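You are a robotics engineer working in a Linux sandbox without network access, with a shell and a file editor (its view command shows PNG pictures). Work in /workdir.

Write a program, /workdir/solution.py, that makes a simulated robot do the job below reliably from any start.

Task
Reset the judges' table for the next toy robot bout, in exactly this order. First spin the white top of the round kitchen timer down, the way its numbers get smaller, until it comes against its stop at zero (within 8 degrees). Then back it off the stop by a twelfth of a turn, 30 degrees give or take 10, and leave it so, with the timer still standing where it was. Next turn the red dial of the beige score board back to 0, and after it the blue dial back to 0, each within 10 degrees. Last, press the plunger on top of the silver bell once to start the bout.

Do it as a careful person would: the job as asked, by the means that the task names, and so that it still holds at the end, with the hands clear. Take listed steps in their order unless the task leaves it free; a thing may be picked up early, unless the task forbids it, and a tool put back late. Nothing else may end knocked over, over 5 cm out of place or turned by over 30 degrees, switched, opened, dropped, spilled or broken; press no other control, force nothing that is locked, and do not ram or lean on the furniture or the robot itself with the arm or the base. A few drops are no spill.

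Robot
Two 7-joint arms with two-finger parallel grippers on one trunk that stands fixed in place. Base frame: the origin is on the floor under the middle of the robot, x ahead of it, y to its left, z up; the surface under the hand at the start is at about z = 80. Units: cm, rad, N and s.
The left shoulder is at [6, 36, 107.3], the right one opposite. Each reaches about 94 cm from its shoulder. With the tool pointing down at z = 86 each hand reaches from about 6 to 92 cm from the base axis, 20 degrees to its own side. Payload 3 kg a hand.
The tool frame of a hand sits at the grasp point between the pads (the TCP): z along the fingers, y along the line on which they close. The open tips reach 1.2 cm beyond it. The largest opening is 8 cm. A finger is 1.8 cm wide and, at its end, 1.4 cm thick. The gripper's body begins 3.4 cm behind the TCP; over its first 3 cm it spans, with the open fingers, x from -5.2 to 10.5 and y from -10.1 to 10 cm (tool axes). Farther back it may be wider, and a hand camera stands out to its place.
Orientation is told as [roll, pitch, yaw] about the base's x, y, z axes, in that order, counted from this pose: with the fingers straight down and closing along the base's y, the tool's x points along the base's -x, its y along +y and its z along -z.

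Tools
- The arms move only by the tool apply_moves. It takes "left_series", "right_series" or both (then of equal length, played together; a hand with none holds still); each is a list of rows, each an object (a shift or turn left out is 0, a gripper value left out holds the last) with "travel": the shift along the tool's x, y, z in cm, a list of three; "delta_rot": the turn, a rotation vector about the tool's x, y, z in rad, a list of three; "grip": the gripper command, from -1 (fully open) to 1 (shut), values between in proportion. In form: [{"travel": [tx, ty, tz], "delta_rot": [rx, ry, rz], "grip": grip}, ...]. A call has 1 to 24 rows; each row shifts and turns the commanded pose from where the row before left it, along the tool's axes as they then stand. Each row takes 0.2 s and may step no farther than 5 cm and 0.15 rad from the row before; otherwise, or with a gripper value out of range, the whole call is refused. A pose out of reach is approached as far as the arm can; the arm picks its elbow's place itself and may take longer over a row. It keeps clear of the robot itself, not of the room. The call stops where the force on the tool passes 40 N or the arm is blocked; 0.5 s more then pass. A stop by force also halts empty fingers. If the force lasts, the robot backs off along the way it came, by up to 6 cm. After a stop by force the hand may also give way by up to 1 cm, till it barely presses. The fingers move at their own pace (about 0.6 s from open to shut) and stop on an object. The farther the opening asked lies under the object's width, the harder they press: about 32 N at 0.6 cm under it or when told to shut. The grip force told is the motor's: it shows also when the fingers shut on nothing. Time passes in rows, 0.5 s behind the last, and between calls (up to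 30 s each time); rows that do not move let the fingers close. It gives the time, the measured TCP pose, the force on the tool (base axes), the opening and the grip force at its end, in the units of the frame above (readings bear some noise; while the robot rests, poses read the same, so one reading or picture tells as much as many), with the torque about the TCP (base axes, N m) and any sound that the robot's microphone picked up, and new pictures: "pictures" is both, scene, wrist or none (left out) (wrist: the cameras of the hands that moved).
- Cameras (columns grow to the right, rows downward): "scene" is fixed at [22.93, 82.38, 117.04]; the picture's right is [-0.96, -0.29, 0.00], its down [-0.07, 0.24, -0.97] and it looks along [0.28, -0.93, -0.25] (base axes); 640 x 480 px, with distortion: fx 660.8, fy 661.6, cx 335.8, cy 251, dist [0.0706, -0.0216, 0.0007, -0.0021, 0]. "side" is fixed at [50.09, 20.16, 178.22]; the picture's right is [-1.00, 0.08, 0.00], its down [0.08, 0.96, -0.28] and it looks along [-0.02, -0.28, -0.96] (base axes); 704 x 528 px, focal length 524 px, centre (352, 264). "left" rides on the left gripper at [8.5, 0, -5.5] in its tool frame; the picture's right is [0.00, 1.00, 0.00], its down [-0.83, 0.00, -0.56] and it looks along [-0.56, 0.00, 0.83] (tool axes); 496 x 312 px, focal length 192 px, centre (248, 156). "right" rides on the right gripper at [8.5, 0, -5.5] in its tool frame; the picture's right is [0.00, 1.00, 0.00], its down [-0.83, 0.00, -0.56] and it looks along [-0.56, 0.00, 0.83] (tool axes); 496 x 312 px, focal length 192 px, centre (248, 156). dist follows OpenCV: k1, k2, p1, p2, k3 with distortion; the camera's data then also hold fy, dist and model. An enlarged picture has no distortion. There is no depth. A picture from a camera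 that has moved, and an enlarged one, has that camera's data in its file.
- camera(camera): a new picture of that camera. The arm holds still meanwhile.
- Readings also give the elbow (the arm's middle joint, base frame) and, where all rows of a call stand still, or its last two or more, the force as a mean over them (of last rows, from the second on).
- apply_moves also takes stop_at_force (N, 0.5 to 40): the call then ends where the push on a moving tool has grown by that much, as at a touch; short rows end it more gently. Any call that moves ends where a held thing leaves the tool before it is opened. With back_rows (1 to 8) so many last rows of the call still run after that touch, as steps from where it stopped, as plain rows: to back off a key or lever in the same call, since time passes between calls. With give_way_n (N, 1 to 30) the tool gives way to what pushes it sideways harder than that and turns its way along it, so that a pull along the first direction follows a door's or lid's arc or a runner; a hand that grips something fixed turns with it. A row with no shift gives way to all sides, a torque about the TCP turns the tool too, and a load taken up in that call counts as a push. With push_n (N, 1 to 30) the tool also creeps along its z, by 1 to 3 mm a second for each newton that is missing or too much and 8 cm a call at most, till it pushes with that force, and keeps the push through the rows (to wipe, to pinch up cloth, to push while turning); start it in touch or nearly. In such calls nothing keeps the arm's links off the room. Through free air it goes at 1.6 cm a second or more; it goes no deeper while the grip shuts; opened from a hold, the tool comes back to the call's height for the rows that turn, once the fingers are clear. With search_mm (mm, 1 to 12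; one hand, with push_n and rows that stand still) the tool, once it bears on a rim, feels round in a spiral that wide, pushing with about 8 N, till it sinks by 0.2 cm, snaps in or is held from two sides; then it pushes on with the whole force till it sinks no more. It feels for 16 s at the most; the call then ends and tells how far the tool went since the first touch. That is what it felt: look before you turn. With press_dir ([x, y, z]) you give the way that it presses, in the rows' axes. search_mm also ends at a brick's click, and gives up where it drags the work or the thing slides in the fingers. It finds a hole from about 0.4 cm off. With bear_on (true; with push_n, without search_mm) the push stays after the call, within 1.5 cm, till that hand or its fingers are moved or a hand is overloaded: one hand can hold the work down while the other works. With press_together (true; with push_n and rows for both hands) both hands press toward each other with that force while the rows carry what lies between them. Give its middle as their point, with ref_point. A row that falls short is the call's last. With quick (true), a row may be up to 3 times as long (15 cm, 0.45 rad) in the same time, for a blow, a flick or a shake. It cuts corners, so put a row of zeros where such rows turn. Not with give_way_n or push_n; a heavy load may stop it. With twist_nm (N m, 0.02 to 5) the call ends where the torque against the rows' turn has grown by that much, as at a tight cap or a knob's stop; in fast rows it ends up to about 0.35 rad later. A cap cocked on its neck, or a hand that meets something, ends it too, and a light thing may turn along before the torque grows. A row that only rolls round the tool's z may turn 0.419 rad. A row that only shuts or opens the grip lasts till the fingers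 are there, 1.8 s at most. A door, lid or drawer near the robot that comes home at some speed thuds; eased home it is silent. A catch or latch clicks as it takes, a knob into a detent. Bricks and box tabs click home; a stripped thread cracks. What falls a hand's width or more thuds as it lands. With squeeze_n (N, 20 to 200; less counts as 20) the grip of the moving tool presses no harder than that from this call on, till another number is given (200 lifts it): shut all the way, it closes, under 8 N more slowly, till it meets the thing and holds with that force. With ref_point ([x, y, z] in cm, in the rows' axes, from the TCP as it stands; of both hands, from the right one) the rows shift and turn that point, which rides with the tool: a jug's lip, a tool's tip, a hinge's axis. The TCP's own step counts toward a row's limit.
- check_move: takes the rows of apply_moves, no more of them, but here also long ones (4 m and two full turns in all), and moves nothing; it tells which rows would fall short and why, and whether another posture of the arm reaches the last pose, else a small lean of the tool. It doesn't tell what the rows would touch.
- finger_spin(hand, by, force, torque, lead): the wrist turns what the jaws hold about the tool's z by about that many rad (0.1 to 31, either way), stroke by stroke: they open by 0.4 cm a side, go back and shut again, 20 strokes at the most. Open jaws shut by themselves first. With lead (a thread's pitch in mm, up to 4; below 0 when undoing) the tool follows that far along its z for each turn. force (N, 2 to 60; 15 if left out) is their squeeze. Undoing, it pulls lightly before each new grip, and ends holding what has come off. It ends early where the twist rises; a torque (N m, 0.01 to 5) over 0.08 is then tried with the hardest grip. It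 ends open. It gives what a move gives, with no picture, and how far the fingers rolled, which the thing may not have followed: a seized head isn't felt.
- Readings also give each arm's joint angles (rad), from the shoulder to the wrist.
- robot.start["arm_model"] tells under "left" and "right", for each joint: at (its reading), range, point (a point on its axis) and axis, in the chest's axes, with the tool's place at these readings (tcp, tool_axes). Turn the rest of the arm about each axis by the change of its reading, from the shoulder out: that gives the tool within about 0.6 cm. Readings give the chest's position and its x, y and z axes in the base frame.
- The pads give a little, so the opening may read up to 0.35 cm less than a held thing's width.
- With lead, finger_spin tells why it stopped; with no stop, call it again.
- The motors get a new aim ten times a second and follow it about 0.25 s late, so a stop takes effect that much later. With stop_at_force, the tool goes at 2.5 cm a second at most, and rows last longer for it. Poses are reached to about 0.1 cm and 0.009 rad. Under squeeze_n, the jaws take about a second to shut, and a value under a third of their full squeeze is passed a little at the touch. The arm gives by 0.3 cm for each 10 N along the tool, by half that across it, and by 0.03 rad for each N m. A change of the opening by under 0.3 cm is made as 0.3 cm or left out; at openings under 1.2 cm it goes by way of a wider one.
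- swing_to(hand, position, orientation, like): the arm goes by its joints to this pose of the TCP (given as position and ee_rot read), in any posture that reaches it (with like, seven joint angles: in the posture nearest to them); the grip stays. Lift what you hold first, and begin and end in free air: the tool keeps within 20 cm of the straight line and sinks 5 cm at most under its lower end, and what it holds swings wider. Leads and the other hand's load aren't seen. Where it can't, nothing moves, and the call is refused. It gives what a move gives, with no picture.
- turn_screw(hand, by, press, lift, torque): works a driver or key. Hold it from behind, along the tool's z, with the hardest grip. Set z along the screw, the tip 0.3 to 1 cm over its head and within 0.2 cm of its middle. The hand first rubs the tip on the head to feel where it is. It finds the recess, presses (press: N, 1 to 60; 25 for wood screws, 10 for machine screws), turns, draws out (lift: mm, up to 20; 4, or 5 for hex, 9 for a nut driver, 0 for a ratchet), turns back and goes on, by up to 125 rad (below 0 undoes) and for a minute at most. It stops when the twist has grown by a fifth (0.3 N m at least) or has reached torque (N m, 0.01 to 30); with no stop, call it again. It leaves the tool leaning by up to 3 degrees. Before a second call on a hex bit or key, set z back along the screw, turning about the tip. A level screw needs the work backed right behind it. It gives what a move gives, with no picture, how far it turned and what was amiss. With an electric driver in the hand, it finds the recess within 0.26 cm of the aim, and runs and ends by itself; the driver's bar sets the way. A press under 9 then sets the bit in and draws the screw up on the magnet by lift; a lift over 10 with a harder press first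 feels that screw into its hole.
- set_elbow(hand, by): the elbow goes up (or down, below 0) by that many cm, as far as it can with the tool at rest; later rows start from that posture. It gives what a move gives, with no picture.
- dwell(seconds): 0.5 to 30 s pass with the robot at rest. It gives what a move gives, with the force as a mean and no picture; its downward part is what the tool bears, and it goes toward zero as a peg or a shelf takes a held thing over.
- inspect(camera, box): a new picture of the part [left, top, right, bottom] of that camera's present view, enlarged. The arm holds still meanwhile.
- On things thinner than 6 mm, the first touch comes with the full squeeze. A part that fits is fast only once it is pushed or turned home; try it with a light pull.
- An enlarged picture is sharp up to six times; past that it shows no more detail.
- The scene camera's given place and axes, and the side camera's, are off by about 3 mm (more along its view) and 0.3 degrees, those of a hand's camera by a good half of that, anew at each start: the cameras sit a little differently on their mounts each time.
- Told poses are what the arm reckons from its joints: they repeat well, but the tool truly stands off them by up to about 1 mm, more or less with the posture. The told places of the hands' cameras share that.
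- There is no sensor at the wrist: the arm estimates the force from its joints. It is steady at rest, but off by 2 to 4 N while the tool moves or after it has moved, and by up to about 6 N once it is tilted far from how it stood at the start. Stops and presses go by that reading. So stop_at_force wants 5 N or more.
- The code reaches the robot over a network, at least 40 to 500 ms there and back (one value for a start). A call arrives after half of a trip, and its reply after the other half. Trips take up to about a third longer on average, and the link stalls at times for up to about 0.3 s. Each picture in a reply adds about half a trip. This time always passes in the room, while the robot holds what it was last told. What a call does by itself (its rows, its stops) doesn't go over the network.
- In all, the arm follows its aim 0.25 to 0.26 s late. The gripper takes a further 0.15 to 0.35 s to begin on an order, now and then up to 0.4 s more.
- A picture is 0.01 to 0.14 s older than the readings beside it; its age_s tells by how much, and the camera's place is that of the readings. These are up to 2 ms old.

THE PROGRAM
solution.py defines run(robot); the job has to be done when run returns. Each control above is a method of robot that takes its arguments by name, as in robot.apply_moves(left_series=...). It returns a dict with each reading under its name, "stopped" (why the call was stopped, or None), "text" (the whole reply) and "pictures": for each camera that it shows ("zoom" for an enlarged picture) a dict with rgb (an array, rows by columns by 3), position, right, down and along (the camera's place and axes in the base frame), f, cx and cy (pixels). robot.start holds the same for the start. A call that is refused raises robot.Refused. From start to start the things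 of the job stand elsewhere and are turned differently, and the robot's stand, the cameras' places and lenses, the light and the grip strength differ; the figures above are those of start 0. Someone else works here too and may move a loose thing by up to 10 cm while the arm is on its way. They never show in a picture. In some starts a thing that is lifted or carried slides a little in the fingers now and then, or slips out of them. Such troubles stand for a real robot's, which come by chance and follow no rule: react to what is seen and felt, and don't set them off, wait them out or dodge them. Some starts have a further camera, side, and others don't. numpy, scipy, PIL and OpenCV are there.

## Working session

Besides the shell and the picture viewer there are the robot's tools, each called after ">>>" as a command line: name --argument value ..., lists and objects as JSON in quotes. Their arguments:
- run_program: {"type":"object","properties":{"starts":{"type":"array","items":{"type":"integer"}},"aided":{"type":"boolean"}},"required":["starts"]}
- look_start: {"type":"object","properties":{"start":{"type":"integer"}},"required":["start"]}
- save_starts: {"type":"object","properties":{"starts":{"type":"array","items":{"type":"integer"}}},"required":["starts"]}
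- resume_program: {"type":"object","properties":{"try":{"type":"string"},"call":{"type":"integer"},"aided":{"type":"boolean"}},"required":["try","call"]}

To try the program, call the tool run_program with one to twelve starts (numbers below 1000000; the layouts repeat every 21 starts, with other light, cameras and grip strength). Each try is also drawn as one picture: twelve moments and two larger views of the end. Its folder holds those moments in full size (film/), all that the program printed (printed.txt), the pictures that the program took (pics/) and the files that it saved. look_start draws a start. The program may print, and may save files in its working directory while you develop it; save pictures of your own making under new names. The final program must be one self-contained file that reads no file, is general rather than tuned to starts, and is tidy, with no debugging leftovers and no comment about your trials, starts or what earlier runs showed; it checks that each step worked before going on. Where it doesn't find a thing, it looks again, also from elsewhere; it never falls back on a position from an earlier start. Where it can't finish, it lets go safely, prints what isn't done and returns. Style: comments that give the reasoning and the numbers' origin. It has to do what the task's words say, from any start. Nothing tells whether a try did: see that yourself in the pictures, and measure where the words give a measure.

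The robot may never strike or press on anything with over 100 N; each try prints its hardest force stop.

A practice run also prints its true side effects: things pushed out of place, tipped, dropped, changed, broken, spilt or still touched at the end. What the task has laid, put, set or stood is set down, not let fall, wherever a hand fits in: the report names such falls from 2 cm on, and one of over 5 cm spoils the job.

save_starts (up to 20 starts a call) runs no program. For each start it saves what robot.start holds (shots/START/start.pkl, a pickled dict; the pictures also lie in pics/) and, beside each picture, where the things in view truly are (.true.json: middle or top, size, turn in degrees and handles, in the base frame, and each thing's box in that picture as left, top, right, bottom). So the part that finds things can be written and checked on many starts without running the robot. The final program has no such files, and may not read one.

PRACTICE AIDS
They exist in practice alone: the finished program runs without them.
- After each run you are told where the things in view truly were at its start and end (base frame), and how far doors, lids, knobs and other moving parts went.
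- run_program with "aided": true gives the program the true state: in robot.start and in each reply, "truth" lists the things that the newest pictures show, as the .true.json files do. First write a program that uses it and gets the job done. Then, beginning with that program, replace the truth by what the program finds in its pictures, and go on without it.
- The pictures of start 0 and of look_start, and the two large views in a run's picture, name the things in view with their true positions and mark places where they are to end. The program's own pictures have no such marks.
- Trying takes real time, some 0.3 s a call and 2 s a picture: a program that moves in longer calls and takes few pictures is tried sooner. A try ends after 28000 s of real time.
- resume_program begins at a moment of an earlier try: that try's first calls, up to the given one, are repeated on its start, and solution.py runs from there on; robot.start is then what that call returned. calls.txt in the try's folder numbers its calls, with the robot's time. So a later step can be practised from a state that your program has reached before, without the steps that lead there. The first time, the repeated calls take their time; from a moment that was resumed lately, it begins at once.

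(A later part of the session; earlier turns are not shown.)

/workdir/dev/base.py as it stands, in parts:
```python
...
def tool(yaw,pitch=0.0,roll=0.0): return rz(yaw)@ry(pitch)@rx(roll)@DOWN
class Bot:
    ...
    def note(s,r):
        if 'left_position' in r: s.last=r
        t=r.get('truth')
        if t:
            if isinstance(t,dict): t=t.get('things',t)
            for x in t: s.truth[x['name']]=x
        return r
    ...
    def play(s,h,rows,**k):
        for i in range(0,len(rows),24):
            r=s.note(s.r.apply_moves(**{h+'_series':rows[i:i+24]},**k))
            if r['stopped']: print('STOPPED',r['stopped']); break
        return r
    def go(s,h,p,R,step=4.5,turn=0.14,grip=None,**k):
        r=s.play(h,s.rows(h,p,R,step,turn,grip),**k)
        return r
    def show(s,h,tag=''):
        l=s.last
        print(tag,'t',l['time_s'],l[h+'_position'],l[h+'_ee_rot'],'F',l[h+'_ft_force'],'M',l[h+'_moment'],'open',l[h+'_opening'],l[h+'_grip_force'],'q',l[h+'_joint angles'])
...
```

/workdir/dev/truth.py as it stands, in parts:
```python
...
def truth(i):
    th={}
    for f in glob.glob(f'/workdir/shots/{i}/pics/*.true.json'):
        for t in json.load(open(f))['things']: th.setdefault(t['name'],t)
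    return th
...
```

>>> run_program --starts '[10,2,5,6,12,17]' --aided true

```text
start 10: the program ran to its end; ended at 76 s after 73 calls; force stops 0; side effects: none; picture: runs/009_start10/film.png
truly, at the start (base frame, cm): dial middle [33.3, 2.4, 84.8], turned to 119.3 degrees (shut 0.0, open 355.0); red score dial middle [66.8, -19.0, 81.7], turned to 80.0 degrees (shut 0.0, open 200.0); blue score dial middle [66.4, -28.0, 81.7], turned to 40.0 degrees (shut 0.0, open 200.0); bell plunger middle [47.8, -15.7, 86.1], slid to -0.0 (shut 0.0, open 0.6); trophy cup middle [65.2, -0.3, 85.3], turned -101.0 degrees; blue armour brick middle [66.4, 26.3, 84.2], turned 9.0 degrees; grey scoop of the white robot middle [72.1, 27.2, 82.4], turned to -0.0 degrees (shut 0.0, open 70.0); white flipper toy robot middle [70.5, 27.0, 81.9], turned 9.0 degrees; white flipper toy robot rear wheels middle [66.8, 26.4, 81.1], turned to -0.0 degrees (shut 0.0, open 360.0); white flipper toy robot front wheels middle [71.2, 27.1, 81.1], turned to -0.0 degrees (shut 0.0, open 360.0); bout bell middle [47.8, -15.7, 82.6], turned -91.0 degrees; sponge middle [84.4, 29.4, 81.6]; rubber stamp middle [95.6, -4.9, 83.8], turned -83.0 degrees; marker pen middle [89.4, -13.2, 80.9], turned -9.0 degrees; kitchen timer middle [33.3, 2.4, 81.7], turned -3.0 degrees
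truly, at the end (base frame, cm): dial middle [33.0, 2.7, 84.8], turned to 85.9 degrees (shut 0.0, open 355.0); red score dial middle [66.8, -19.0, 81.7], turned to 80.0 degrees (shut 0.0, open 200.0); blue score dial middle [66.4, -28.0, 81.7], turned to 40.0 degrees (shut 0.0, open 200.0); bell plunger middle [47.8, -15.7, 86.1], slid to -0.0 (shut 0.0, open 0.6); kitchen timer middle [33.0, 2.7, 81.7], turned -35.0 degrees; bout bell middle [47.8, -15.7, 82.6], turned -91.0 degrees; trophy cup middle [65.2, -0.3, 85.3], turned -101.0 degrees; blue armour brick middle [66.4, 26.3, 84.2], turned 9.0 degrees; white flipper toy robot rear wheels middle [66.8, 26.4, 81.1], turned to -0.0 degrees (shut 0.0, open 360.0); white flipper toy robot middle [70.5, 27.0, 81.9], turned 9.0 degrees
truly, parts that move: dial turns from 0 (shut) to 355 (open) degrees: 119.3 at the start, 30.6 to 119.3 on the way, 85.9 at the end; red score dial turns from 0 (shut) to 200 (open) degrees: 80 at the start, 80 to 80 on the way, 80 at the end; blue score dial turns from 0 (shut) to 200 (open) degrees: 40 at the start, 40 to 40 on the way, 40 at the end; bell plunger slides from 0 (shut) to 6 (open) mm: -0 at the start, -0 to -0 on the way, -0 at the end; grey scoop of the white robot turns from 0 (shut) to 70 (open) degrees: -0 at the start, -0 to -0 on the way, -0 at the end; white flipper toy robot rear wheels turns from 0 (shut) to 360 (open) degrees: -0 at the start, -0 to -0 on the way, -0 at the end; white flipper toy robot front wheels turns from 0 (shut) to 360 (open) degrees: -0 at the start, -0 to -0 on the way, -0 at the end
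[33.3  2.4 83.9]
-60 per 0.2 press 1.0 push 0 g 22.1: d=-57.0 hand -59.6 base 3.0 at [33.2, 2.5] F 23.3 18.6 z 84.94
60 per 0.2 press 1.0 push 0 g 21.9: d=56.8 hand 59.5 base -3.0 at [33.2, 2.5] F 25.0 19.8 z 84.99
-60 per 0.2 press 0.9 push 29 g 22.5: d=-57.2 hand -59.8 base 2.0 at [33.1, 2.5] F 25.1 25.2 z 84.7
60 per 0.2 press 0.9 push 29 g 22.0: d=31.2 hand 60.0 base -31.0 at [33.1, 2.7] F 24.0 15.3 z 83.94
-60 per 0.35 press 0.9 push 29 g 22.0: d=-58.5 hand -59.5 base 3.0 at [33.0, 2.7] F 25.0 24.4 z 84.79
60 per 0.35 press 0.9 push 29 g 21.7: d=55.4 hand 59.3 base -6.0 at [33.0, 2.7] F 23.4 24.3 z 84.78

start 2: the program ran to its end; ended at 82 s after 73 calls; force stops 0; side effects: none; picture: runs/009_start2/film.png
truly, at the start (base frame, cm): dial middle [37.0, 15.1, 84.8], turned to 119.3 degrees (shut 0.0, open 355.0); red score dial middle [63.1, -9.4, 81.7], turned to 80.0 degrees (shut 0.0, open 200.0); blue score dial middle [63.4, -18.4, 81.7], turned to 40.0 degrees (shut 0.0, open 200.0); bell plunger middle [44.0, -7.4, 86.1], slid to -0.0 (shut 0.0, open 0.6); kitchen timer middle [37.0, 15.1, 81.7], turned 119.0 degrees; trophy cup middle [63.5, 3.4, 85.3], turned -98.0 degrees; blue armour brick middle [59.7, 35.8, 84.2], turned 12.0 degrees; bout bell middle [44.0, -7.4, 82.6], turned -88.0 degrees; white flipper toy robot rear wheels middle [60.1, 35.9, 81.1], turned to -0.0 degrees (shut 0.0, open 360.0); white flipper toy robot middle [63.7, 36.7, 81.9], turned 12.0 degrees; grey scoop of the white robot middle [65.4, 37.0, 82.4], turned to -0.0 degrees (shut 0.0, open 70.0); white flipper toy robot front wheels middle [64.4, 36.8, 81.1], turned to -0.0 degrees (shut 0.0, open 360.0); sponge middle [77.5, 40.1, 81.6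]
truly, at the end (base frame, cm): dial middle [36.6, 15.1, 84.8], turned to 110.4 degrees (shut 0.0, open 355.0); red score dial middle [63.1, -9.4, 81.7], turned to 80.0 degrees (shut 0.0, open 200.0); blue score dial middle [63.4, -18.4, 81.7], turned to 40.0 degrees (shut 0.0, open 200.0); bell plunger middle [44.0, -7.4, 86.1], slid to -0.0 (shut 0.0, open 0.6); kitchen timer middle [36.6, 15.1, 81.7], turned 117.0 degrees; bout bell middle [44.0, -7.4, 82.6], turned -88.0 degrees; trophy cup middle [63.5, 3.4, 85.3], turned -98.0 degrees; blue armour brick middle [59.7, 35.8, 84.2], turned 12.0 degrees; white flipper toy robot rear wheels middle [60.1, 35.9, 81.1], turned to -0.0 degrees (shut 0.0, open 360.0); white flipper toy robot middle [63.7, 36.7, 81.9], turned 12.0 degrees; white flipper toy robot front wheels middle [64.4, 36.8, 81.1], turned to -0.0 degrees (shut 0.0, open 360.0); grey scoop of the white robot middle [65.4, 37.0, 82.4], turned to -0.0 degrees (shut 0.0, open 70.0)
truly, parts that move: dial turns from 0 (shut) to 355 (open) degrees: 119.3 at the start, 50.2 to 119.3 on the way, 110.4 at the end; red score dial turns from 0 (shut) to 200 (open) degrees: 80 at the start, 80 to 80 on the way, 80 at the end; blue score dial turns from 0 (shut) to 200 (open) degrees: 40 at the start, 40 to 40 on the way, 40 at the end; bell plunger slides from 0 (shut) to 6 (open) mm: -0 at the start, -0 to -0 on the way, -0 at the end; white flipper toy robot rear wheels turns from 0 (shut) to 360 (open) degrees: -0 at the start, -0 to -0 on the way, -0 at the end; grey scoop of the white robot turns from 0 (shut) to 70 (open) degrees: -0 at the start, -0 to -0 on the way, -0 at the end; white flipper toy robot front wheels turns from 0 (shut) to 360 (open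) degrees: -0 at the start, -0 to -0 on the way, -0 at the end
[37.  15.1 83.9]
-60 per 0.2 press 1.0 push 0 g 22.7: d=-60.0 hand -59.9 base 0.0 at [37.0, 15.1] F 29.0 26.0 z 85.07
60 per 0.2 press 1.0 push 0 g 22.8: d=55.3 hand 60.0 base -3.0 at [36.9, 15.2] F 28.4 21.0 z 84.99
-60 per 0.2 press 0.9 push 29 g 23.2: d=-61.0 hand -59.8 base 0.0 at [36.8, 15.1] F 25.7 27.4 z 84.91
60 per 0.2 press 0.9 push 29 g 23.1: d=59.5 hand 59.8 base 0.0 at [36.8, 15.1] F 29.1 27.8 z 85.06
-60 per 0.35 press 0.9 push 29 g 22.8: d=-58.7 hand -59.8 base 1.0 at [36.7, 15.1] F 26.4 25.2 z 84.9
60 per 0.35 press 0.9 push 29 g 22.9: d=60.3 hand 60.0 base 0.0 at [36.6, 15.1] F 25.8 25.4 z 84.96

start 5: the program ran to its end; ended at 91 s after 73 calls; force stops 9, the hardest at 52 N; side effects: timer was pushed out of place; picture: runs/009_start5/film.png
truly, at the start (base frame, cm): dial middle [33.9, 35.2, 84.8], turned to 119.3 degrees (shut 0.0, open 355.0); red score dial middle [65.6, -14.6, 81.7], turned to 80.0 degrees (shut 0.0, open 200.0); blue score dial middle [65.8, -23.6, 81.7], turned to 40.0 degrees (shut 0.0, open 200.0); bell plunger middle [46.5, -12.3, 86.1], slid to -0.0 (shut 0.0, open 0.6); trophy cup middle [62.7, 13.6, 85.3], turned -98.0 degrees; blue armour brick middle [62.7, 30.7, 84.2], turned 12.0 degrees; white flipper toy robot middle [66.8, 31.5, 81.9], turned 12.0 degrees; grey scoop of the white robot middle [68.4, 31.9, 82.4], turned to -0.0 degrees (shut 0.0, open 70.0); white flipper toy robot rear wheels middle [63.1, 30.8, 81.1], turned to -0.0 degrees (shut 0.0, open 360.0); white flipper toy robot front wheels middle [67.4, 31.7, 81.1], turned to -0.0 degrees (shut 0.0, open 360.0); bout bell middle [46.5, -12.3, 82.6],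 turned -88.0 degrees; sponge middle [80.6, 34.7, 81.6]; index card middle [80.2, -18.3, 80.0], turned -85.0 degrees; rubber stamp middle [93.6, 1.1, 83.8], turned -80.0 degrees; kitchen timer middle [33.9, 35.2, 81.7], turned 117.0 degrees; marker pen middle [87.9, -7.6, 80.9], turned -6.0 degrees
truly, at the end (base frame, cm): dial middle [36.4, 36.3, 84.8], turned to 98.5 degrees (shut 0.0, open 355.0); red score dial middle [65.6, -14.6, 81.7], turned to 80.0 degrees (shut 0.0, open 200.0); blue score dial middle [65.8, -23.6, 81.7], turned to 40.0 degrees (shut 0.0, open 200.0); bell plunger middle [46.5, -12.3, 86.1], slid to -0.0 (shut 0.0, open 0.6); kitchen timer middle [36.4, 36.3, 81.7], turned 62.0 degrees; blue armour brick middle [62.7, 30.7, 84.2], turned 12.0 degrees; white flipper toy robot rear wheels middle [63.1, 30.8, 81.1], turned to -0.0 degrees (shut 0.0, open 360.0); white flipper toy robot middle [66.8, 31.5, 81.9], turned 12.0 degrees; white flipper toy robot front wheels middle [67.4, 31.7, 81.1], turned to -0.0 degrees (shut 0.0, open 360.0); grey scoop of the white robot middle [68.4, 31.9, 82.4], turned to -0.0 degrees (shut 0.0, open 70.0); trophy cup middle [62.7, 13.6, 85.3], turned -98.0 degrees; bout bell middle [46.5, -12.3, 82.6], turned -88.0 degrees; index card middle [80.2, -18.3, 80.0], turned -85.0 degrees; sponge middle [80.6, 34.7, 81.6]
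truly, parts that move: dial turns from 0 (shut) to 355 (open) degrees: 119.3 at the start, 79.9 to 119.3 on the way, 98.5 at the end; red score dial turns from 0 (shut) to 200 (open) degrees: 80 at the start, 80 to 80 on the way, 80 at the end; blue score dial turns from 0 (shut) to 200 (open) degrees: 40 at the start, 40 to 40 on the way, 40 at the end; bell plunger slides from 0 (shut) to 6 (open) mm: -0 at the start, -0 to -0 on the way, -0 at the end; grey scoop of the white robot turns from 0 (shut) to 70 (open) degrees: -0 at the start, -0 to -0 on the way, -0 at the end; white flipper toy robot rear wheels turns from 0 (shut) to 360 (open) degrees: -0 at the start, -0 to -0 on the way, -0 at the end; white flipper toy robot front wheels turns from 0 (shut) to 360 (open) degrees: -0 at the start, -0 to -0 on the way, -0 at the end
[33.9 35.2 83.9]
STOPPED stopped in row 1 (left hand): the force on the tool passed its limit at 52 N (the readings are from after the stop); the commanded pose is now the measured one
-60 per 0.2 press 1.0 push 0 g 0.0: d=-22.2 hand -60.2 base 2.0 at [34.8, 35.9] F 27.3 27.4 z 87.41
STOPPED stopped in row 2 (left hand): the force on the tool passed its limit at 50 N (the readings are from after the stop); the commanded pose is now the measured one
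60 per 0.2 press 1.0 push 0 g 41.3: d=1.0 hand 60.4 base -59.0 at [35.5, 36.1] F 2.0 1.0 z 85.14
STOPPED stopped in row 2 (left hand): the force on the tool passed its limit at 50 N (the readings are from after the stop); the commanded pose is now the measured one
STOPPED stopped in row 2 (left hand): the force on the tool passed its limit at 40 N (the readings are from after the stop); the commanded pose is now the measured one
-60 per 0.2 press 0.9 push 29 g 40.8: d=-3.7 hand -5.1 base 2.0 at [35.7, 35.8] F 0.8 2.2 z 85.15
STOPPED stopped in row 2 (left hand): the force on the tool passed its limit at 40 N (the readings are from after the stop); the commanded pose is now the measured one
60 per 0.2 press 0.9 push 29 g 40.7: d=0.8 hand 2.5 base -1.0 at [35.8, 35.9] F 28.9 2.8 z 85.1
STOPPED stopped in row 2 (left hand): the force on the tool passed its limit at 44 N (the readings are from after the stop); the commanded pose is now the measured one
STOPPED stopped in row 2 (left hand): the force on the tool passed its limit at 45 N (the readings are from after the stop); the commanded pose is now the measured one
-60 per 0.35 press 0.9 push 29 g 41.2: d=-8.8 hand -15.8 base 7.0 at [36.0, 35.9] F 2.1 -0.9 z 85.12
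STOPPED stopped in row 2 (left hand): the force on the tool passed its limit at 40 N (the readings are from after the stop); the commanded pose is now the measured one
STOPPED stopped in row 3 (left hand): the force on the tool passed its limit at 40 N (the readings are from after the stop); the commanded pose is now the measured one
60 per 0.35 press 0.9 push 29 g 40.7: d=18.1 hand 25.7 base -6.0 at [36.4, 36.3] F 0.3 -1.5 z 85.14

start 6: the program ran to its end; ended at 93 s after 73 calls; force stops 3, the hardest at 46 N; side effects: none; picture: runs/009_start6/film.png
truly, at the start (base frame, cm): dial middle [39.9, 46.2, 84.8], turned to 119.2 degrees (shut 0.0, open 355.0); red score dial middle [67.7, -1.7, 81.7], turned to 80.0 degrees (shut 0.0, open 200.0); blue score dial middle [68.5, -10.7, 81.7], turned to 40.0 degrees (shut 0.0, open 200.0); bell plunger middle [48.5, -0.7, 86.1], slid to -0.0 (shut 0.0, open 0.6); trophy cup middle [63.1, 24.0, 85.3], turned -94.0 degrees; blue armour brick middle [61.8, 43.3, 84.2], turned 16.0 degrees; white flipper toy robot middle [65.7, 44.4, 81.9], turned 16.0 degrees; grey scoop of the white robot middle [67.4, 44.8, 82.4], turned to -0.0 degrees (shut 0.0, open 70.0); white flipper toy robot rear wheels middle [62.2, 43.4, 81.1], turned to -0.0 degrees (shut 0.0, open 360.0); index card middle [82.5, -4.4, 80.0], turned -81.0 degrees; sponge middle [79.3, 48.5, 81.6]; kitchen timer middle [39.9, 46.2, 81.7], turned 30.0 degrees; bout bell middle [48.5, -0.7, 82.6], turned -84.0 degrees; ink pad middle [97.2, -6.0, 80.8], turned -84.0 degrees; marker pen middle [89.4, 6.8, 80.9], turned -2.0 degrees; rubber stamp middle [94.6, 15.9, 83.8], turned -76.0 degrees
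truly, at the end (base frame, cm): dial middle [40.9, 46.1, 84.8], turned to 220.4 degrees (shut 0.0, open 355.0); red score dial middle [67.7, -1.7, 81.7], turned to 80.0 degrees (shut 0.0, open 200.0); blue score dial middle [68.5, -10.7, 81.7], turned to 40.0 degrees (shut 0.0, open 200.0); bell plunger middle [48.5, -0.7, 86.1], slid to -0.0 (shut 0.0, open 0.6); kitchen timer middle [40.9, 46.1, 81.7], turned 15.0 degrees; blue armour brick middle [61.8, 43.3, 84.2], turned 16.0 degrees; white flipper toy robot rear wheels middle [62.2, 43.4, 81.1], turned to -0.0 degrees (shut 0.0, open 360.0); white flipper toy robot middle [65.7, 44.4, 81.9], turned 16.0 degrees; white flipper toy robot front wheels middle [66.4, 44.6, 81.1], turned to -0.0 degrees (shut 0.0, open 360.0); grey scoop of the white robot middle [67.4, 44.8, 82.4], turned to -0.0 degrees (shut 0.0, open 70.0); trophy cup middle [63.1, 24.0, 85.3], turned -94.0 degrees; index card middle [82.5, -4.4, 80.0], turned -81.0 degrees; bout bell middle [48.5, -0.7, 82.6], turned -84.0 degrees; ink pad middle [97.2, -6.0, 80.8], turned -84.0 degrees; marker pen middle [89.4, 6.8, 80.9], turned -2.0 degrees
truly, parts that move: dial turns from 0 (shut) to 355 (open) degrees: 119.2 at the start, 105.6 to 220.9 on the way, 220.4 at the end; red score dial turns from 0 (shut) to 200 (open) degrees: 80 at the start, 80 to 80 on the way, 80 at the end; blue score dial turns from 0 (shut) to 200 (open) degrees: 40 at the start, 40 to 40 on the way, 40 at the end; bell plunger slides from 0 (shut) to 6 (open) mm: -0 at the start, -0 to -0 on the way, -0 at the end; grey scoop of the white robot turns from 0 (shut) to 70 (open) degrees: -0 at the start, -0 to -0 on the way, -0 at the end; white flipper toy robot rear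 wheels turns from 0 (shut) to 360 (open) degrees: -0 at the start, -0 to -0 on the way, -0 at the end; white flipper toy robot front wheels turns from 0 (shut) to 360 (open) degrees: -0 at the start, -0 to -0 on the way, -0 at the end
[39.9 46.2 83.9]
STOPPED stopped in row 3 (left hand): the force on the tool passed its limit at 41 N (the readings are from after the stop); the commanded pose is now the measured one
-60 per 0.2 press 1.0 push 0 g 43.9: d=-10.8 hand -12.6 base 2.0 at [40.1, 46.2] F 29.3 -0.3 z 85.22
60 per 0.2 press 1.0 push 0 g 44.0: d=51.7 hand 59.7 base -7.0 at [40.1, 46.1] F 26.9 28.5 z 85.18
STOPPED stopped in row 5 (left hand): the force on the tool passed its limit at 46 N (the readings are from after the stop); the commanded pose is now the measured one
-60 per 0.2 press 0.9 push 29 g 43.8: d=-31.2 hand -35.8 base 3.0 at [40.4, 46.1] F 15.8 2.3 z 85.21
60 per 0.2 press 0.9 push 29 g 43.9: d=51.8 hand 59.9 base -7.0 at [40.5, 46.1] F 19.2 30.2 z 85.12
STOPPED stopped in row 2 (left hand): the force on the tool passed its limit at 44 N (the readings are from after the stop); the commanded pose is now the measured one
-60 per 0.35 press 0.9 push 29 g 44.4: d=-8.5 hand -9.9 base 1.0 at [40.7, 46.1] F 17.0 -1.2 z 85.2
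60 per 0.35 press 0.9 push 29 g 44.3: d=53.4 hand 60.2 base -6.0 at [40.9, 46.1] F 14.8 30.0 z 85.13

start 12: the program ran to its end; ended at 69 s after 73 calls; force stops 0; side effects: none; picture: runs/009_start12/film.png
truly, at the start (base frame, cm): dial middle [42.4, 20.1, 84.8], turned to 119.3 degrees (shut 0.0, open 355.0); red score dial middle [71.0, -5.7, 81.7], turned to 80.0 degrees (shut 0.0, open 200.0); blue score dial middle [71.7, -14.6, 81.7], turned to 40.0 degrees (shut 0.0, open 200.0); bell plunger middle [51.8, -4.4, 86.1], slid to -0.0 (shut 0.0, open 0.6); blue armour brick middle [65.6, 39.4, 84.2], turned 15.0 degrees; white flipper toy robot rear wheels middle [66.0, 39.5, 81.1], turned to -0.0 degrees (shut 0.0, open 360.0); white flipper toy robot middle [69.6, 40.5, 81.9], turned 15.0 degrees; grey scoop of the white robot middle [71.2, 40.9, 82.4], turned to -0.0 degrees (shut 0.0, open 70.0); white flipper toy robot front wheels middle [70.2, 40.6, 81.1], turned to -0.0 degrees (shut 0.0, open 360.0); trophy cup middle [75.9, 7.7, 85.3], turned -95.0 degrees; kitchen timer middle [42.4, 20.1, 81.7], turned -90.0 degrees; sponge middle [83.2, 44.5, 81.6]; bout bell middle [51.8, -4.4, 82.6], turned -85.0 degrees; rubber stamp middle [98.1, 11.6, 83.8], turned -77.0 degrees
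truly, at the end (base frame, cm): dial middle [42.6, 20.0, 84.8], turned to 117.7 degrees (shut 0.0, open 355.0); red score dial middle [71.0, -5.7, 81.7], turned to 80.0 degrees (shut 0.0, open 200.0); blue score dial middle [71.7, -14.6, 81.7], turned to 40.0 degrees (shut 0.0, open 200.0); bell plunger middle [51.8, -4.4, 86.1], slid to -0.0 (shut 0.0, open 0.6); kitchen timer middle [42.6, 20.0, 81.7], turned -90.0 degrees; bout bell middle [51.8, -4.4, 82.6], turned -85.0 degrees; blue armour brick middle [65.6, 39.4, 84.2], turned 15.0 degrees; white flipper toy robot rear wheels middle [66.0, 39.5, 81.1], turned to -0.0 degrees (shut 0.0, open 360.0); white flipper toy robot middle [69.6, 40.5, 81.9], turned 15.0 degrees; white flipper toy robot front wheels middle [70.2, 40.6, 81.1], turned to -0.0 degrees (shut 0.0, open 360.0); grey scoop of the white robot middle [71.2, 40.9, 82.4], turned to -0.0 degrees (shut 0.0, open 70.0); trophy cup middle [75.9, 7.7, 85.3], turned -95.0 degrees
truly, parts that move: dial turns from 0 (shut) to 355 (open) degrees: 119.3 at the start, 59.7 to 119.6 on the way, 117.7 at the end; red score dial turns from 0 (shut) to 200 (open) degrees: 80 at the start, 80 to 80 on the way, 80 at the end; blue score dial turns from 0 (shut) to 200 (open) degrees: 40 at the start, 40 to 40 on the way, 40 at the end; bell plunger slides from 0 (shut) to 6 (open) mm: -0 at the start, -0 to -0 on the way, -0 at the end; white flipper toy robot rear wheels turns from 0 (shut) to 360 (open) degrees: -0 at the start, -0 to -0 on the way, -0 at the end; grey scoop of the white robot turns from 0 (shut) to 70 (open) degrees: -0 at the start, -0 to -0 on the way, -0 at the end; white flipper toy robot front wheels turns from 0 (shut) to 360 (open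) degrees: -0 at the start, -0 to -0 on the way, -0 at the end
[42.4 20.1 83.9]
-60 per 0.2 press 1.0 push 0 g 31.1: d=-55.1 hand -60.2 base 4.0 at [42.3, 20.1] F 23.9 22.8 z 85.07
60 per 0.2 press 1.0 push 0 g 31.2: d=55.8 hand 60.0 base -4.0 at [42.3, 20.1] F 26.7 23.3 z 85.08
-60 per 0.2 press 0.9 push 29 g 31.1: d=-56.8 hand -59.9 base 3.0 at [42.4, 20.1] F 22.4 29.3 z 85.07
60 per 0.2 press 0.9 push 29 g 30.9: d=58.3 hand 59.6 base -2.0 at [42.5, 20.1] F 24.9 29.1 z 85.04
-60 per 0.35 press 0.9 push 29 g 30.8: d=-58.4 hand -59.7 base 1.0 at [42.5, 20.1] F 26.3 24.8 z 85.1
60 per 0.35 press 0.9 push 29 g 30.8: d=58.1 hand 59.9 base -2.0 at [42.6, 20.0] F 23.9 31.6 z 85.13

start 17: the program ran to its end; ended at 70 s after 73 calls; force stops 5, the hardest at 46 N; side effects: none; picture: runs/009_start17/film.png
truly, at the start (base frame, cm): dial middle [35.7, 45.4, 84.8], turned to 119.3 degrees (shut 0.0, open 355.0); red score dial middle [57.5, -12.7, 81.7], turned to 80.0 degrees (shut 0.0, open 200.0); blue score dial middle [56.4, -21.6, 81.7], turned to 40.0 degrees (shut 0.0, open 200.0); bell plunger middle [38.9, -7.8, 86.1], slid to -0.0 (shut 0.0, open 0.6); blue armour brick middle [60.7, 32.6, 84.2], turned 4.0 degrees; trophy cup middle [58.3, 15.0, 85.3], turned -106.0 degrees; white flipper toy robot middle [64.8, 32.9, 81.9], turned 4.0 degrees; white flipper toy robot rear wheels middle [61.1, 32.6, 81.1], turned to -0.0 degrees (shut 0.0, open 360.0); grey scoop of the white robot middle [66.5, 33.0, 82.4], turned to -0.0 degrees (shut 0.0, open 70.0); white flipper toy robot front wheels middle [65.5, 32.9, 81.1], turned to -0.0 degrees (shut 0.0, open 360.0); index card middle [71.5, -18.3, 80.0], turned -93.0 degrees;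 bout bell middle [38.9, -7.8, 82.6], turned -96.0 degrees; sponge middle [78.9, 34.2, 81.6]; kitchen timer middle [35.7, 45.4, 81.7], turned 3.0 degrees; ink pad middle [85.5, -22.8, 80.8], turned -96.0 degrees; marker pen middle [80.5, -8.7, 80.9], turned -14.0 degrees
truly, at the end (base frame, cm): dial middle [36.2, 45.9, 84.8], turned to 137.6 degrees (shut 0.0, open 355.0); red score dial middle [57.5, -12.7, 81.7], turned to 80.0 degrees (shut 0.0, open 200.0); blue score dial middle [56.4, -21.6, 81.7], turned to 40.0 degrees (shut 0.0, open 200.0); bell plunger middle [38.9, -7.8, 86.1], slid to -0.0 (shut 0.0, open 0.6); kitchen timer middle [36.2, 45.9, 81.7], turned 50.0 degrees; blue armour brick middle [60.7, 32.6, 84.2], turned 4.0 degrees; white flipper toy robot rear wheels middle [61.1, 32.6, 81.1], turned to -0.0 degrees (shut 0.0, open 360.0); white flipper toy robot middle [64.8, 32.9, 81.9], turned 4.0 degrees; white flipper toy robot front wheels middle [65.5, 32.9, 81.1], turned to -0.0 degrees (shut 0.0, open 360.0); grey scoop of the white robot middle [66.5, 33.0, 82.4], turned to -0.0 degrees (shut 0.0, open 70.0); index card middle [71.5, -18.3, 80.0], turned -93.0 degrees; bout bell middle [38.9, -7.8, 82.6], turned -96.0 degrees; trophy cup middle [58.3, 15.0, 85.3], turned -106.0 degrees; ink pad middle [85.5, -22.8, 80.8], turned -96.0 degrees; marker pen middle [80.5, -8.7, 80.9], turned -14.0 degrees; green flipper toy robot middle [71.2, 70.7, 81.9], turned 19.0 degrees
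truly, parts that move: dial turns from 0 (shut) to 355 (open) degrees: 119.3 at the start, 105.2 to 162.6 on the way, 137.6 at the end; red score dial turns from 0 (shut) to 200 (open) degrees: 80 at the start, 80 to 80 on the way, 80 at the end; blue score dial turns from 0 (shut) to 200 (open) degrees: 40 at the start, 40 to 40 on the way, 40 at the end; bell plunger slides from 0 (shut) to 6 (open) mm: -0 at the start, -0 to -0 on the way, -0 at the end; white flipper toy robot rear wheels turns from 0 (shut) to 360 (open) degrees: -0 at the start, -0 to -0 on the way, -0 at the end; grey scoop of the white robot turns from 0 (shut) to 70 (open) degrees: -0 at the start, -0 to -0 on the way, -0 at the end; white flipper toy robot front wheels turns from 0 (shut) to 360 (open) degrees: -0 at the start, -0 to -0 on the way, -0 at the end
[35.7 45.4 83.9]
-60 per 0.2 press 1.0 push 0 g 38.1: d=-11.6 hand -59.8 base 48.0 at [35.7, 45.4] F 29.4 -0.1 z 85.17
STOPPED stopped in row 2 (left hand): the force on the tool passed its limit at 40 N (the readings are from after the stop); the commanded pose is now the measured one
60 per 0.2 press 1.0 push 0 g 37.9: d=1.8 hand 3.6 base -1.0 at [35.9, 45.4] F 24.9 -0.7 z 85.12
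STOPPED stopped in row 2 (left hand): the force on the tool passed its limit at 40 N (the readings are from after the stop); the commanded pose is now the measured one
-60 per 0.2 press 0.9 push 29 g 37.7: d=-1.2 hand -1.5 base 0.0 at [36.0, 45.5] F 24.9 -0.7 z 85.13
60 per 0.2 press 0.9 push 29 g 38.2: d=56.4 hand 59.9 base -3.0 at [36.0, 45.6] F 16.6 26.6 z 85.1
STOPPED stopped in row 2 (left hand): the force on the tool passed its limit at 42 N (the readings are from after the stop); the commanded pose is now the measured one
STOPPED stopped in row 3 (left hand): the force on the tool passed its limit at 46 N (the readings are from after the stop); the commanded pose is now the measured one
-60 per 0.35 press 0.9 push 29 g 37.9: d=-28.9 hand -34.6 base 6.0 at [36.3, 45.6] F 0.5 0.0 z 85.14
STOPPED stopped in row 2 (left hand): the force on the tool passed its limit at 42 N (the readings are from after the stop); the commanded pose is now the measured one
60 per 0.35 press 0.9 push 29 g 38.7: d=5.4 hand 8.1 base -3.0 at [36.2, 45.9] F 28.4 0.5 z 85.13
```

View /workdir/runs/009_start5/film.png

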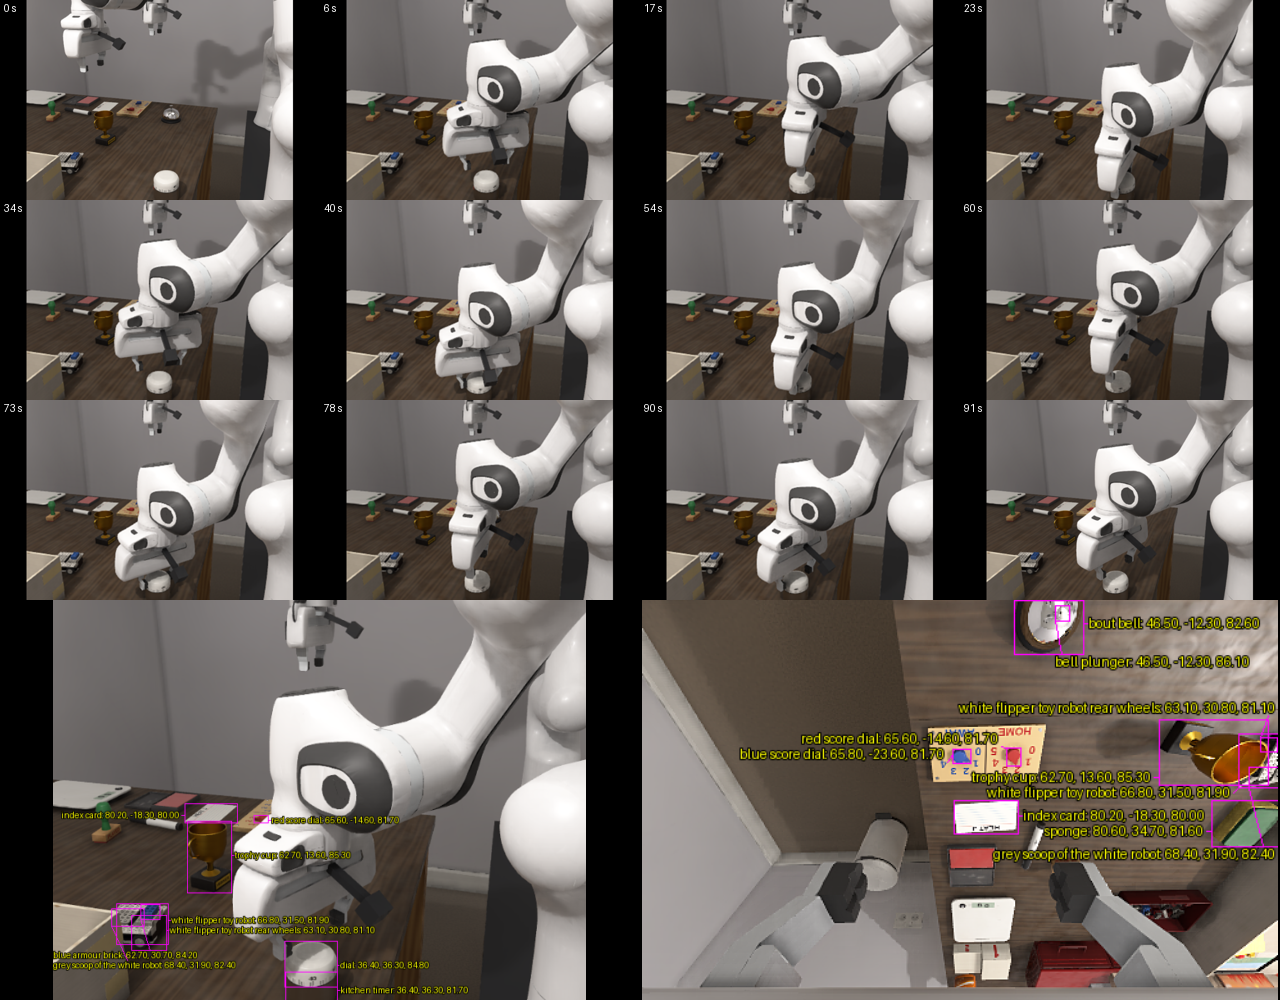

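```bash
cd /workdir; head -16 runs/009_start5/calls.txt; for k in 5; do for f in $(ls runs/009_start$k/pics/*left.json | head -6); do cat $f | cut -c1-150; echo; done; done
```

```text
1 2.6 s apply_moves
2 2.9 s camera
3 4.5 s apply_moves
4 4.9 s camera
5 6.0 s apply_moves
6 8.3 s apply_moves
7 9.8 s apply_moves
8 10.2 s camera
9 11.5 s apply_moves
10 13.5 s apply_moves
11 15.6 s apply_moves
12 15.9 s camera
13 17.1 s apply_moves
14 17.4 s camera
15 18.5 s apply_moves
16 18.8 s camera
{"position": [54.84, 16.47, 113.32], "right": [-0.0008, 1.0, -0.0022], "down": [0.8278, 0.0018, 0.561], "along": [0.561, -0.0013, -0.8278], "f": 191.8

{"position": [29.29, 42.4, 101.53], "right": [0.8425, 0.5386, -0.0056], "down": [0.4477, -0.6945, 0.5633], "along": [0.2995, -0.4771, -0.8263], "f": 1

{"position": [29.33, 42.23, 95.5], "right": [0.8425, 0.5387, -0.006], "down": [0.4482, -0.6948, 0.5625], "along": [0.2988, -0.4765, -0.8269], "f": 191

{"position": [29.28, 42.31, 92.93], "right": [0.8408, 0.5414, 0.0016], "down": [0.4462, -0.6945, 0.5644], "along": [0.3067, -0.4739, -0.8254], "f": 19

{"position": [25.39, 34.69, 93.06], "right": [-0.0485, 0.9989, 0.0022], "down": [0.8254, 0.0388, 0.5632], "along": [0.5624, 0.0291, -0.8263], "f": 191

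{"position": [25.37, 34.73, 96.08], "right": [-0.049, 0.9988, 0.0024], "down": [0.8252, 0.0391, 0.5634], "along": [0.5627, 0.0297, -0.8261], "f": 191.
```

```bash
cd /workdir; cat dev/base.py > solution.py; cat >> solution.py <<'E'
def run(robot):
    b=Bot(robot); S={}
    def now():
        b.note(robot.camera(camera='left')); return b.truth['dial']['now'],b.truth['kitchen timer']['centre'][:2],b.truth['kitchen timer']['yaw']
    T=np.array(b.truth['dial']['pivot']); print(T)
    h='left'
    b.show(h)
    b.go(h,[T[0],T[1],96],tool(-1.0)); b.show(h); print(now())
    b.go(h,[T[0],T[1],90],tool(-1.0)); b.show(h); print(now())
    b.go(h,[T[0],T[1],90],tool(-1.0)); b.show(h); print(now())
    for z in [89,88,87,86,85.2]:
        b.go(h,[T[0],T[1],z],tool(-1.0),step=2,stop_at_force=10); b.show(h); print(now())
    r=b.play(h,[{'grip':1}],squeeze_n=200); b.show(h); print(now())
    for i in range(3):
        r=b.play(h,[{'travel':[0,0,0.25]}]); b.show(h)
    for i in range(5):
        r=b.play(h,[{'delta_rot':[0,0,-0.2]}]); b.show(h); print(now())
E
```

```text
(no output)
```

>>> run_program --starts '[5]' --aided true

```text
start 5: the program ran to its end; ended at 27 s after 31 calls; force stops 1, the hardest at 40 N; side effects: timer/top is still touched; picture: runs/010_start5/film.png
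truly, at the start (base frame, cm): dial middle [33.9, 35.2, 84.8], turned to 119.3 degrees (shut 0.0, open 355.0); red score dial middle [65.6, -14.6, 81.7], turned to 80.0 degrees (shut 0.0, open 200.0); blue score dial middle [65.8, -23.6, 81.7], turned to 40.0 degrees (shut 0.0, open 200.0); bell plunger middle [46.5, -12.3, 86.1], slid to -0.0 (shut 0.0, open 0.6); trophy cup middle [62.7, 13.6, 85.3], turned -98.0 degrees; blue armour brick middle [62.7, 30.7, 84.2], turned 12.0 degrees; white flipper toy robot middle [66.8, 31.5, 81.9], turned 12.0 degrees; grey scoop of the white robot middle [68.4, 31.9, 82.4], turned to -0.0 degrees (shut 0.0, open 70.0); white flipper toy robot rear wheels middle [63.1, 30.8, 81.1], turned to -0.0 degrees (shut 0.0, open 360.0); white flipper toy robot front wheels middle [67.4, 31.7, 81.1], turned to -0.0 degrees (shut 0.0, open 360.0); bout bell middle [46.5, -12.3, 82.6], turned -88.0 degrees; sponge middle [80.6, 34.7, 81.6]; index card middle [80.2, -18.3, 80.0], turned -85.0 degrees; rubber stamp middle [93.6, 1.1, 83.8], turned -80.0 degrees; kitchen timer middle [33.9, 35.2, 81.7], turned 117.0 degrees; marker pen middle [87.9, -7.6, 80.9], turned -6.0 degrees
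truly, at the end (base frame, cm): dial middle [33.9, 35.2, 84.8], turned to 109.7 degrees (shut 0.0, open 355.0); red score dial middle [65.6, -14.6, 81.7], turned to 80.0 degrees (shut 0.0, open 200.0); blue score dial middle [65.8, -23.6, 81.7], turned to 40.0 degrees (shut 0.0, open 200.0); bell plunger middle [46.5, -12.3, 86.1], slid to -0.0 (shut 0.0, open 0.6); kitchen timer middle [33.9, 35.2, 81.7], turned 166.0 degrees; blue armour brick middle [62.7, 30.7, 84.2], turned 12.0 degrees; white flipper toy robot rear wheels middle [63.1, 30.8, 81.1], turned to -0.0 degrees (shut 0.0, open 360.0); white flipper toy robot middle [66.8, 31.5, 81.9], turned 12.0 degrees; grey scoop of the white robot middle [68.4, 31.9, 82.4], turned to -0.0 degrees (shut 0.0, open 70.0); trophy cup middle [62.7, 13.6, 85.3], turned -98.0 degrees; bout bell middle [46.5, -12.3, 82.6], turned -88.0 degrees; index card middle [80.2, -18.3, 80.0], turned -85.0 degrees
truly, parts that move: dial turns from 0 (shut) to 355 (open) degrees: 119.3 at the start, 109.7 to 119.3 on the way, 109.7 at the end; red score dial turns from 0 (shut) to 200 (open) degrees: 80 at the start, 80 to 80 on the way, 80 at the end; blue score dial turns from 0 (shut) to 200 (open) degrees: 40 at the start, 40 to 40 on the way, 40 at the end; bell plunger slides from 0 (shut) to 6 (open) mm: -0 at the start, -0 to -0 on the way, -0 at the end; grey scoop of the white robot turns from 0 (shut) to 70 (open) degrees: -0 at the start, -0 to -0 on the way, -0 at the end; white flipper toy robot rear wheels turns from 0 (shut) to 360 (open) degrees: -0 at the start, -0 to -0 on the way, -0 at the end; white flipper toy robot front wheels turns from 0 (shut) to 360 (open) degrees: -0 at the start, -0 to -0 on the way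, -0 at the end
] M [0.15, 0.21, 0.15] open 8.01 0.1 q [0.815, -0.66, -1.094, 3.03, -0.974, 0.717, -0.339]
(118.3, [33.9, 35.2], 117.0)
 t 10.9 [33.89, 35.21, 86.96] [0.004, -0.002, -0.998] F [-1.8, 0.0, -0.1] M [-0.05, -0.11, 0.05] open 8.01 0.1 q [0.827, -0.586, -1.114, 3.032, -0.984, 0.639, -0.33]
(118.1, [33.9, 35.2], 117.0)
 t 12.5 [33.92, 35.21, 86.06] [-0.004, 0.0, -1.0] F [-1.7, 0.1, 0.4] M [-0.02, -0.08, 0.14] open 8.01 0.1 q [0.845, -0.513, -1.127, 3.03, -0.958, 0.571, -0.349]
(118.0, [33.9, 35.2], 117.0)
 t 13.8 [33.92, 35.2, 85.89] [-0.004, 0.0, -1.0] F [-1.4, 1.0, 0.6] M [-0.12, -0.1, 0.08] open 8.01 0.1 q [0.85, -0.503, -1.133, 3.03, -0.962, 0.56, -0.347]
(117.8, [33.9, 35.2], 117.0)
 t 16.4 [33.91, 35.21, 85.9] [-0.004, 0.0, -1.0] F [-2.2, 1.7, 1.6] M [-0.06, -0.08, 0.07] open 6.05 40.7 q [0.85, -0.504, -1.133, 3.03, -0.962, 0.562, -0.347]
(117.7, [33.9, 35.2], 117.0)
 t 17.7 [33.92, 35.2, 85.9] [-0.004, 0.0, -1.0] F [0.3, 0.7, 1.4] M [0.01, -0.11, -0.03] open 6.05 41.0 q [0.834, -0.49, -1.112, 3.032, -0.941, 0.55, -0.36]
 t 18.7 [33.94, 35.18, 85.89] [-0.004, 0.0, -0.999] F [-6.3, -0.1, 21.1] M [0.16, -0.02, 0.14] open 6.05 41.2 q [0.838, -0.487, -1.114, 3.03, -0.937, 0.546, -0.36]
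STOPPED stopped in row 1 (left hand): the force on the tool passed its limit at 40 N (the readings are from after the stop); the commanded pose is now the measured one
 t 19.9 [33.95, 35.15, 85.89] [-0.004, 0.0, -1.0] F [-0.3, -0.5, 1.7] M [-0.08, 0.06, 0.21] open 6.05 40.9 q [0.834, -0.489, -1.11, 3.032, -0.939, 0.546, -0.361]
 t 20.9 [33.97, 35.14, 85.89] [-0.002, 0.0, -0.801] F [-1.5, -0.2, 0.3] M [-0.07, 0.05, 0.07] open 6.05 40.7 q [0.826, -0.478, -1.098, 3.033, -0.927, 0.536, -0.169]
(116.2, [34.0, 35.1], 127.0)
 t 22.3 [33.96, 35.14, 85.89] [-0.004, -0.001, -0.602] F [0.2, -1.3, -0.6] M [0.1, -0.15, 0.1] open 6.05 40.6 q [0.826, -0.48, -1.098, 3.033, -0.927, 0.536, 0.028]
(115.1, [33.9, 35.1], 137.0)
 t 23.7 [33.95, 35.12, 85.89] [-0.003, -0.002, -0.398] F [-1.5, -0.4, 0.1] M [-0.18, -0.28, 0.24] open 6.05 40.9 q [0.824, -0.48, -1.098, 3.035, -0.929, 0.534, 0.236]
(113.7, [33.9, 35.1], 147.0)
 t 25.1 [33.93, 35.19, 85.88] [-0.002, -0.002, -0.197] F [-1.7, 0.3, -1.2] M [-0.17, -0.16, 0.27] open 6.05 41.0 q [0.819, -0.48, -1.096, 3.035, -0.932, 0.534, 0.435]
(111.4, [33.9, 35.2], 156.0)
 t 26.4 [33.93, 35.18, 85.88] [-0.003, 0.005, 0.004] F [2.0, 1.7, 0.8] M [-0.17, 0.24, 0.15] open 6.05 40.7 q [0.826, -0.48, -1.098, 3.033, -0.923, 0.539, 0.63]
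(109.7, [33.9, 35.2], 166.0)
```

```bash
cd /workdir; head -12 runs/010_start5/printed.txt
```

```text
[33.9 35.2 83.9]
 t 0.0 [63.36, 16.49, 107.82] [0.0, 0.0, 0.0] F [0.0, 0.0, 0.0] M [0.0, 0.0, 0.0] open 8.01 0.1 q [0.211, 0.169, 0.124, 1.834, -0.023, 1.14, 0.344]
 t 2.6 [33.9, 35.22, 96.03] [-0.002, -0.003, -1.002] F [-1.6, 1.6, -1.0] M [-0.16, -0.05, 0.11] open 8.01 0.1 q [0.19, -0.74, -0.208, 3.032, -0.183, 0.846, -0.845]
(119.0, [33.9, 35.2], 117.0)
 t 4.6 [33.83, 35.17, 89.97] [-0.004, 0.0, -1.0] F [0.4, -2.4, 0.5] M [0.29, 0.08, 0.04] open 8.01 0.0 q [0.747, -0.728, -0.986, 3.032, -0.888, 0.794, -0.386]
(118.8, [33.9, 35.2], 117.0)
 t 6.0 [33.95, 35.27, 89.97] [0.009, 0.005, -1.0] F [-1.8, 0.1, 0.7] M [0.07, -0.24, 0.09] open 8.01 0.2 q [0.742, -0.721, -0.976, 3.032, -0.897, 0.789, -0.377]
(118.6, [33.9, 35.2], 117.0)
 t 7.6 [33.95, 35.21, 89.07] [-0.004, 0.0, -1.0] F [0.2, -0.6, -0.8] M [0.03, -0.05, 0.23] open 8.01 0.1 q [0.773, -0.691, -1.028, 3.03, -0.918, 0.754, -0.37]
(118.5, [33.9, 35.2], 117.0)
 t 9.3 [33.86, 35.2, 88.0] [-0.002, -0.002, -1.0] F [1.0, -1.5, -0.2] M [0.15, 0.21, 0.15] open 8.01 0.1 q [0.815, -0.66, -1.094, 3.03, -0.974, 0.717, -0.339]
(118.3, [33.9, 35.2], 117.0)
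```

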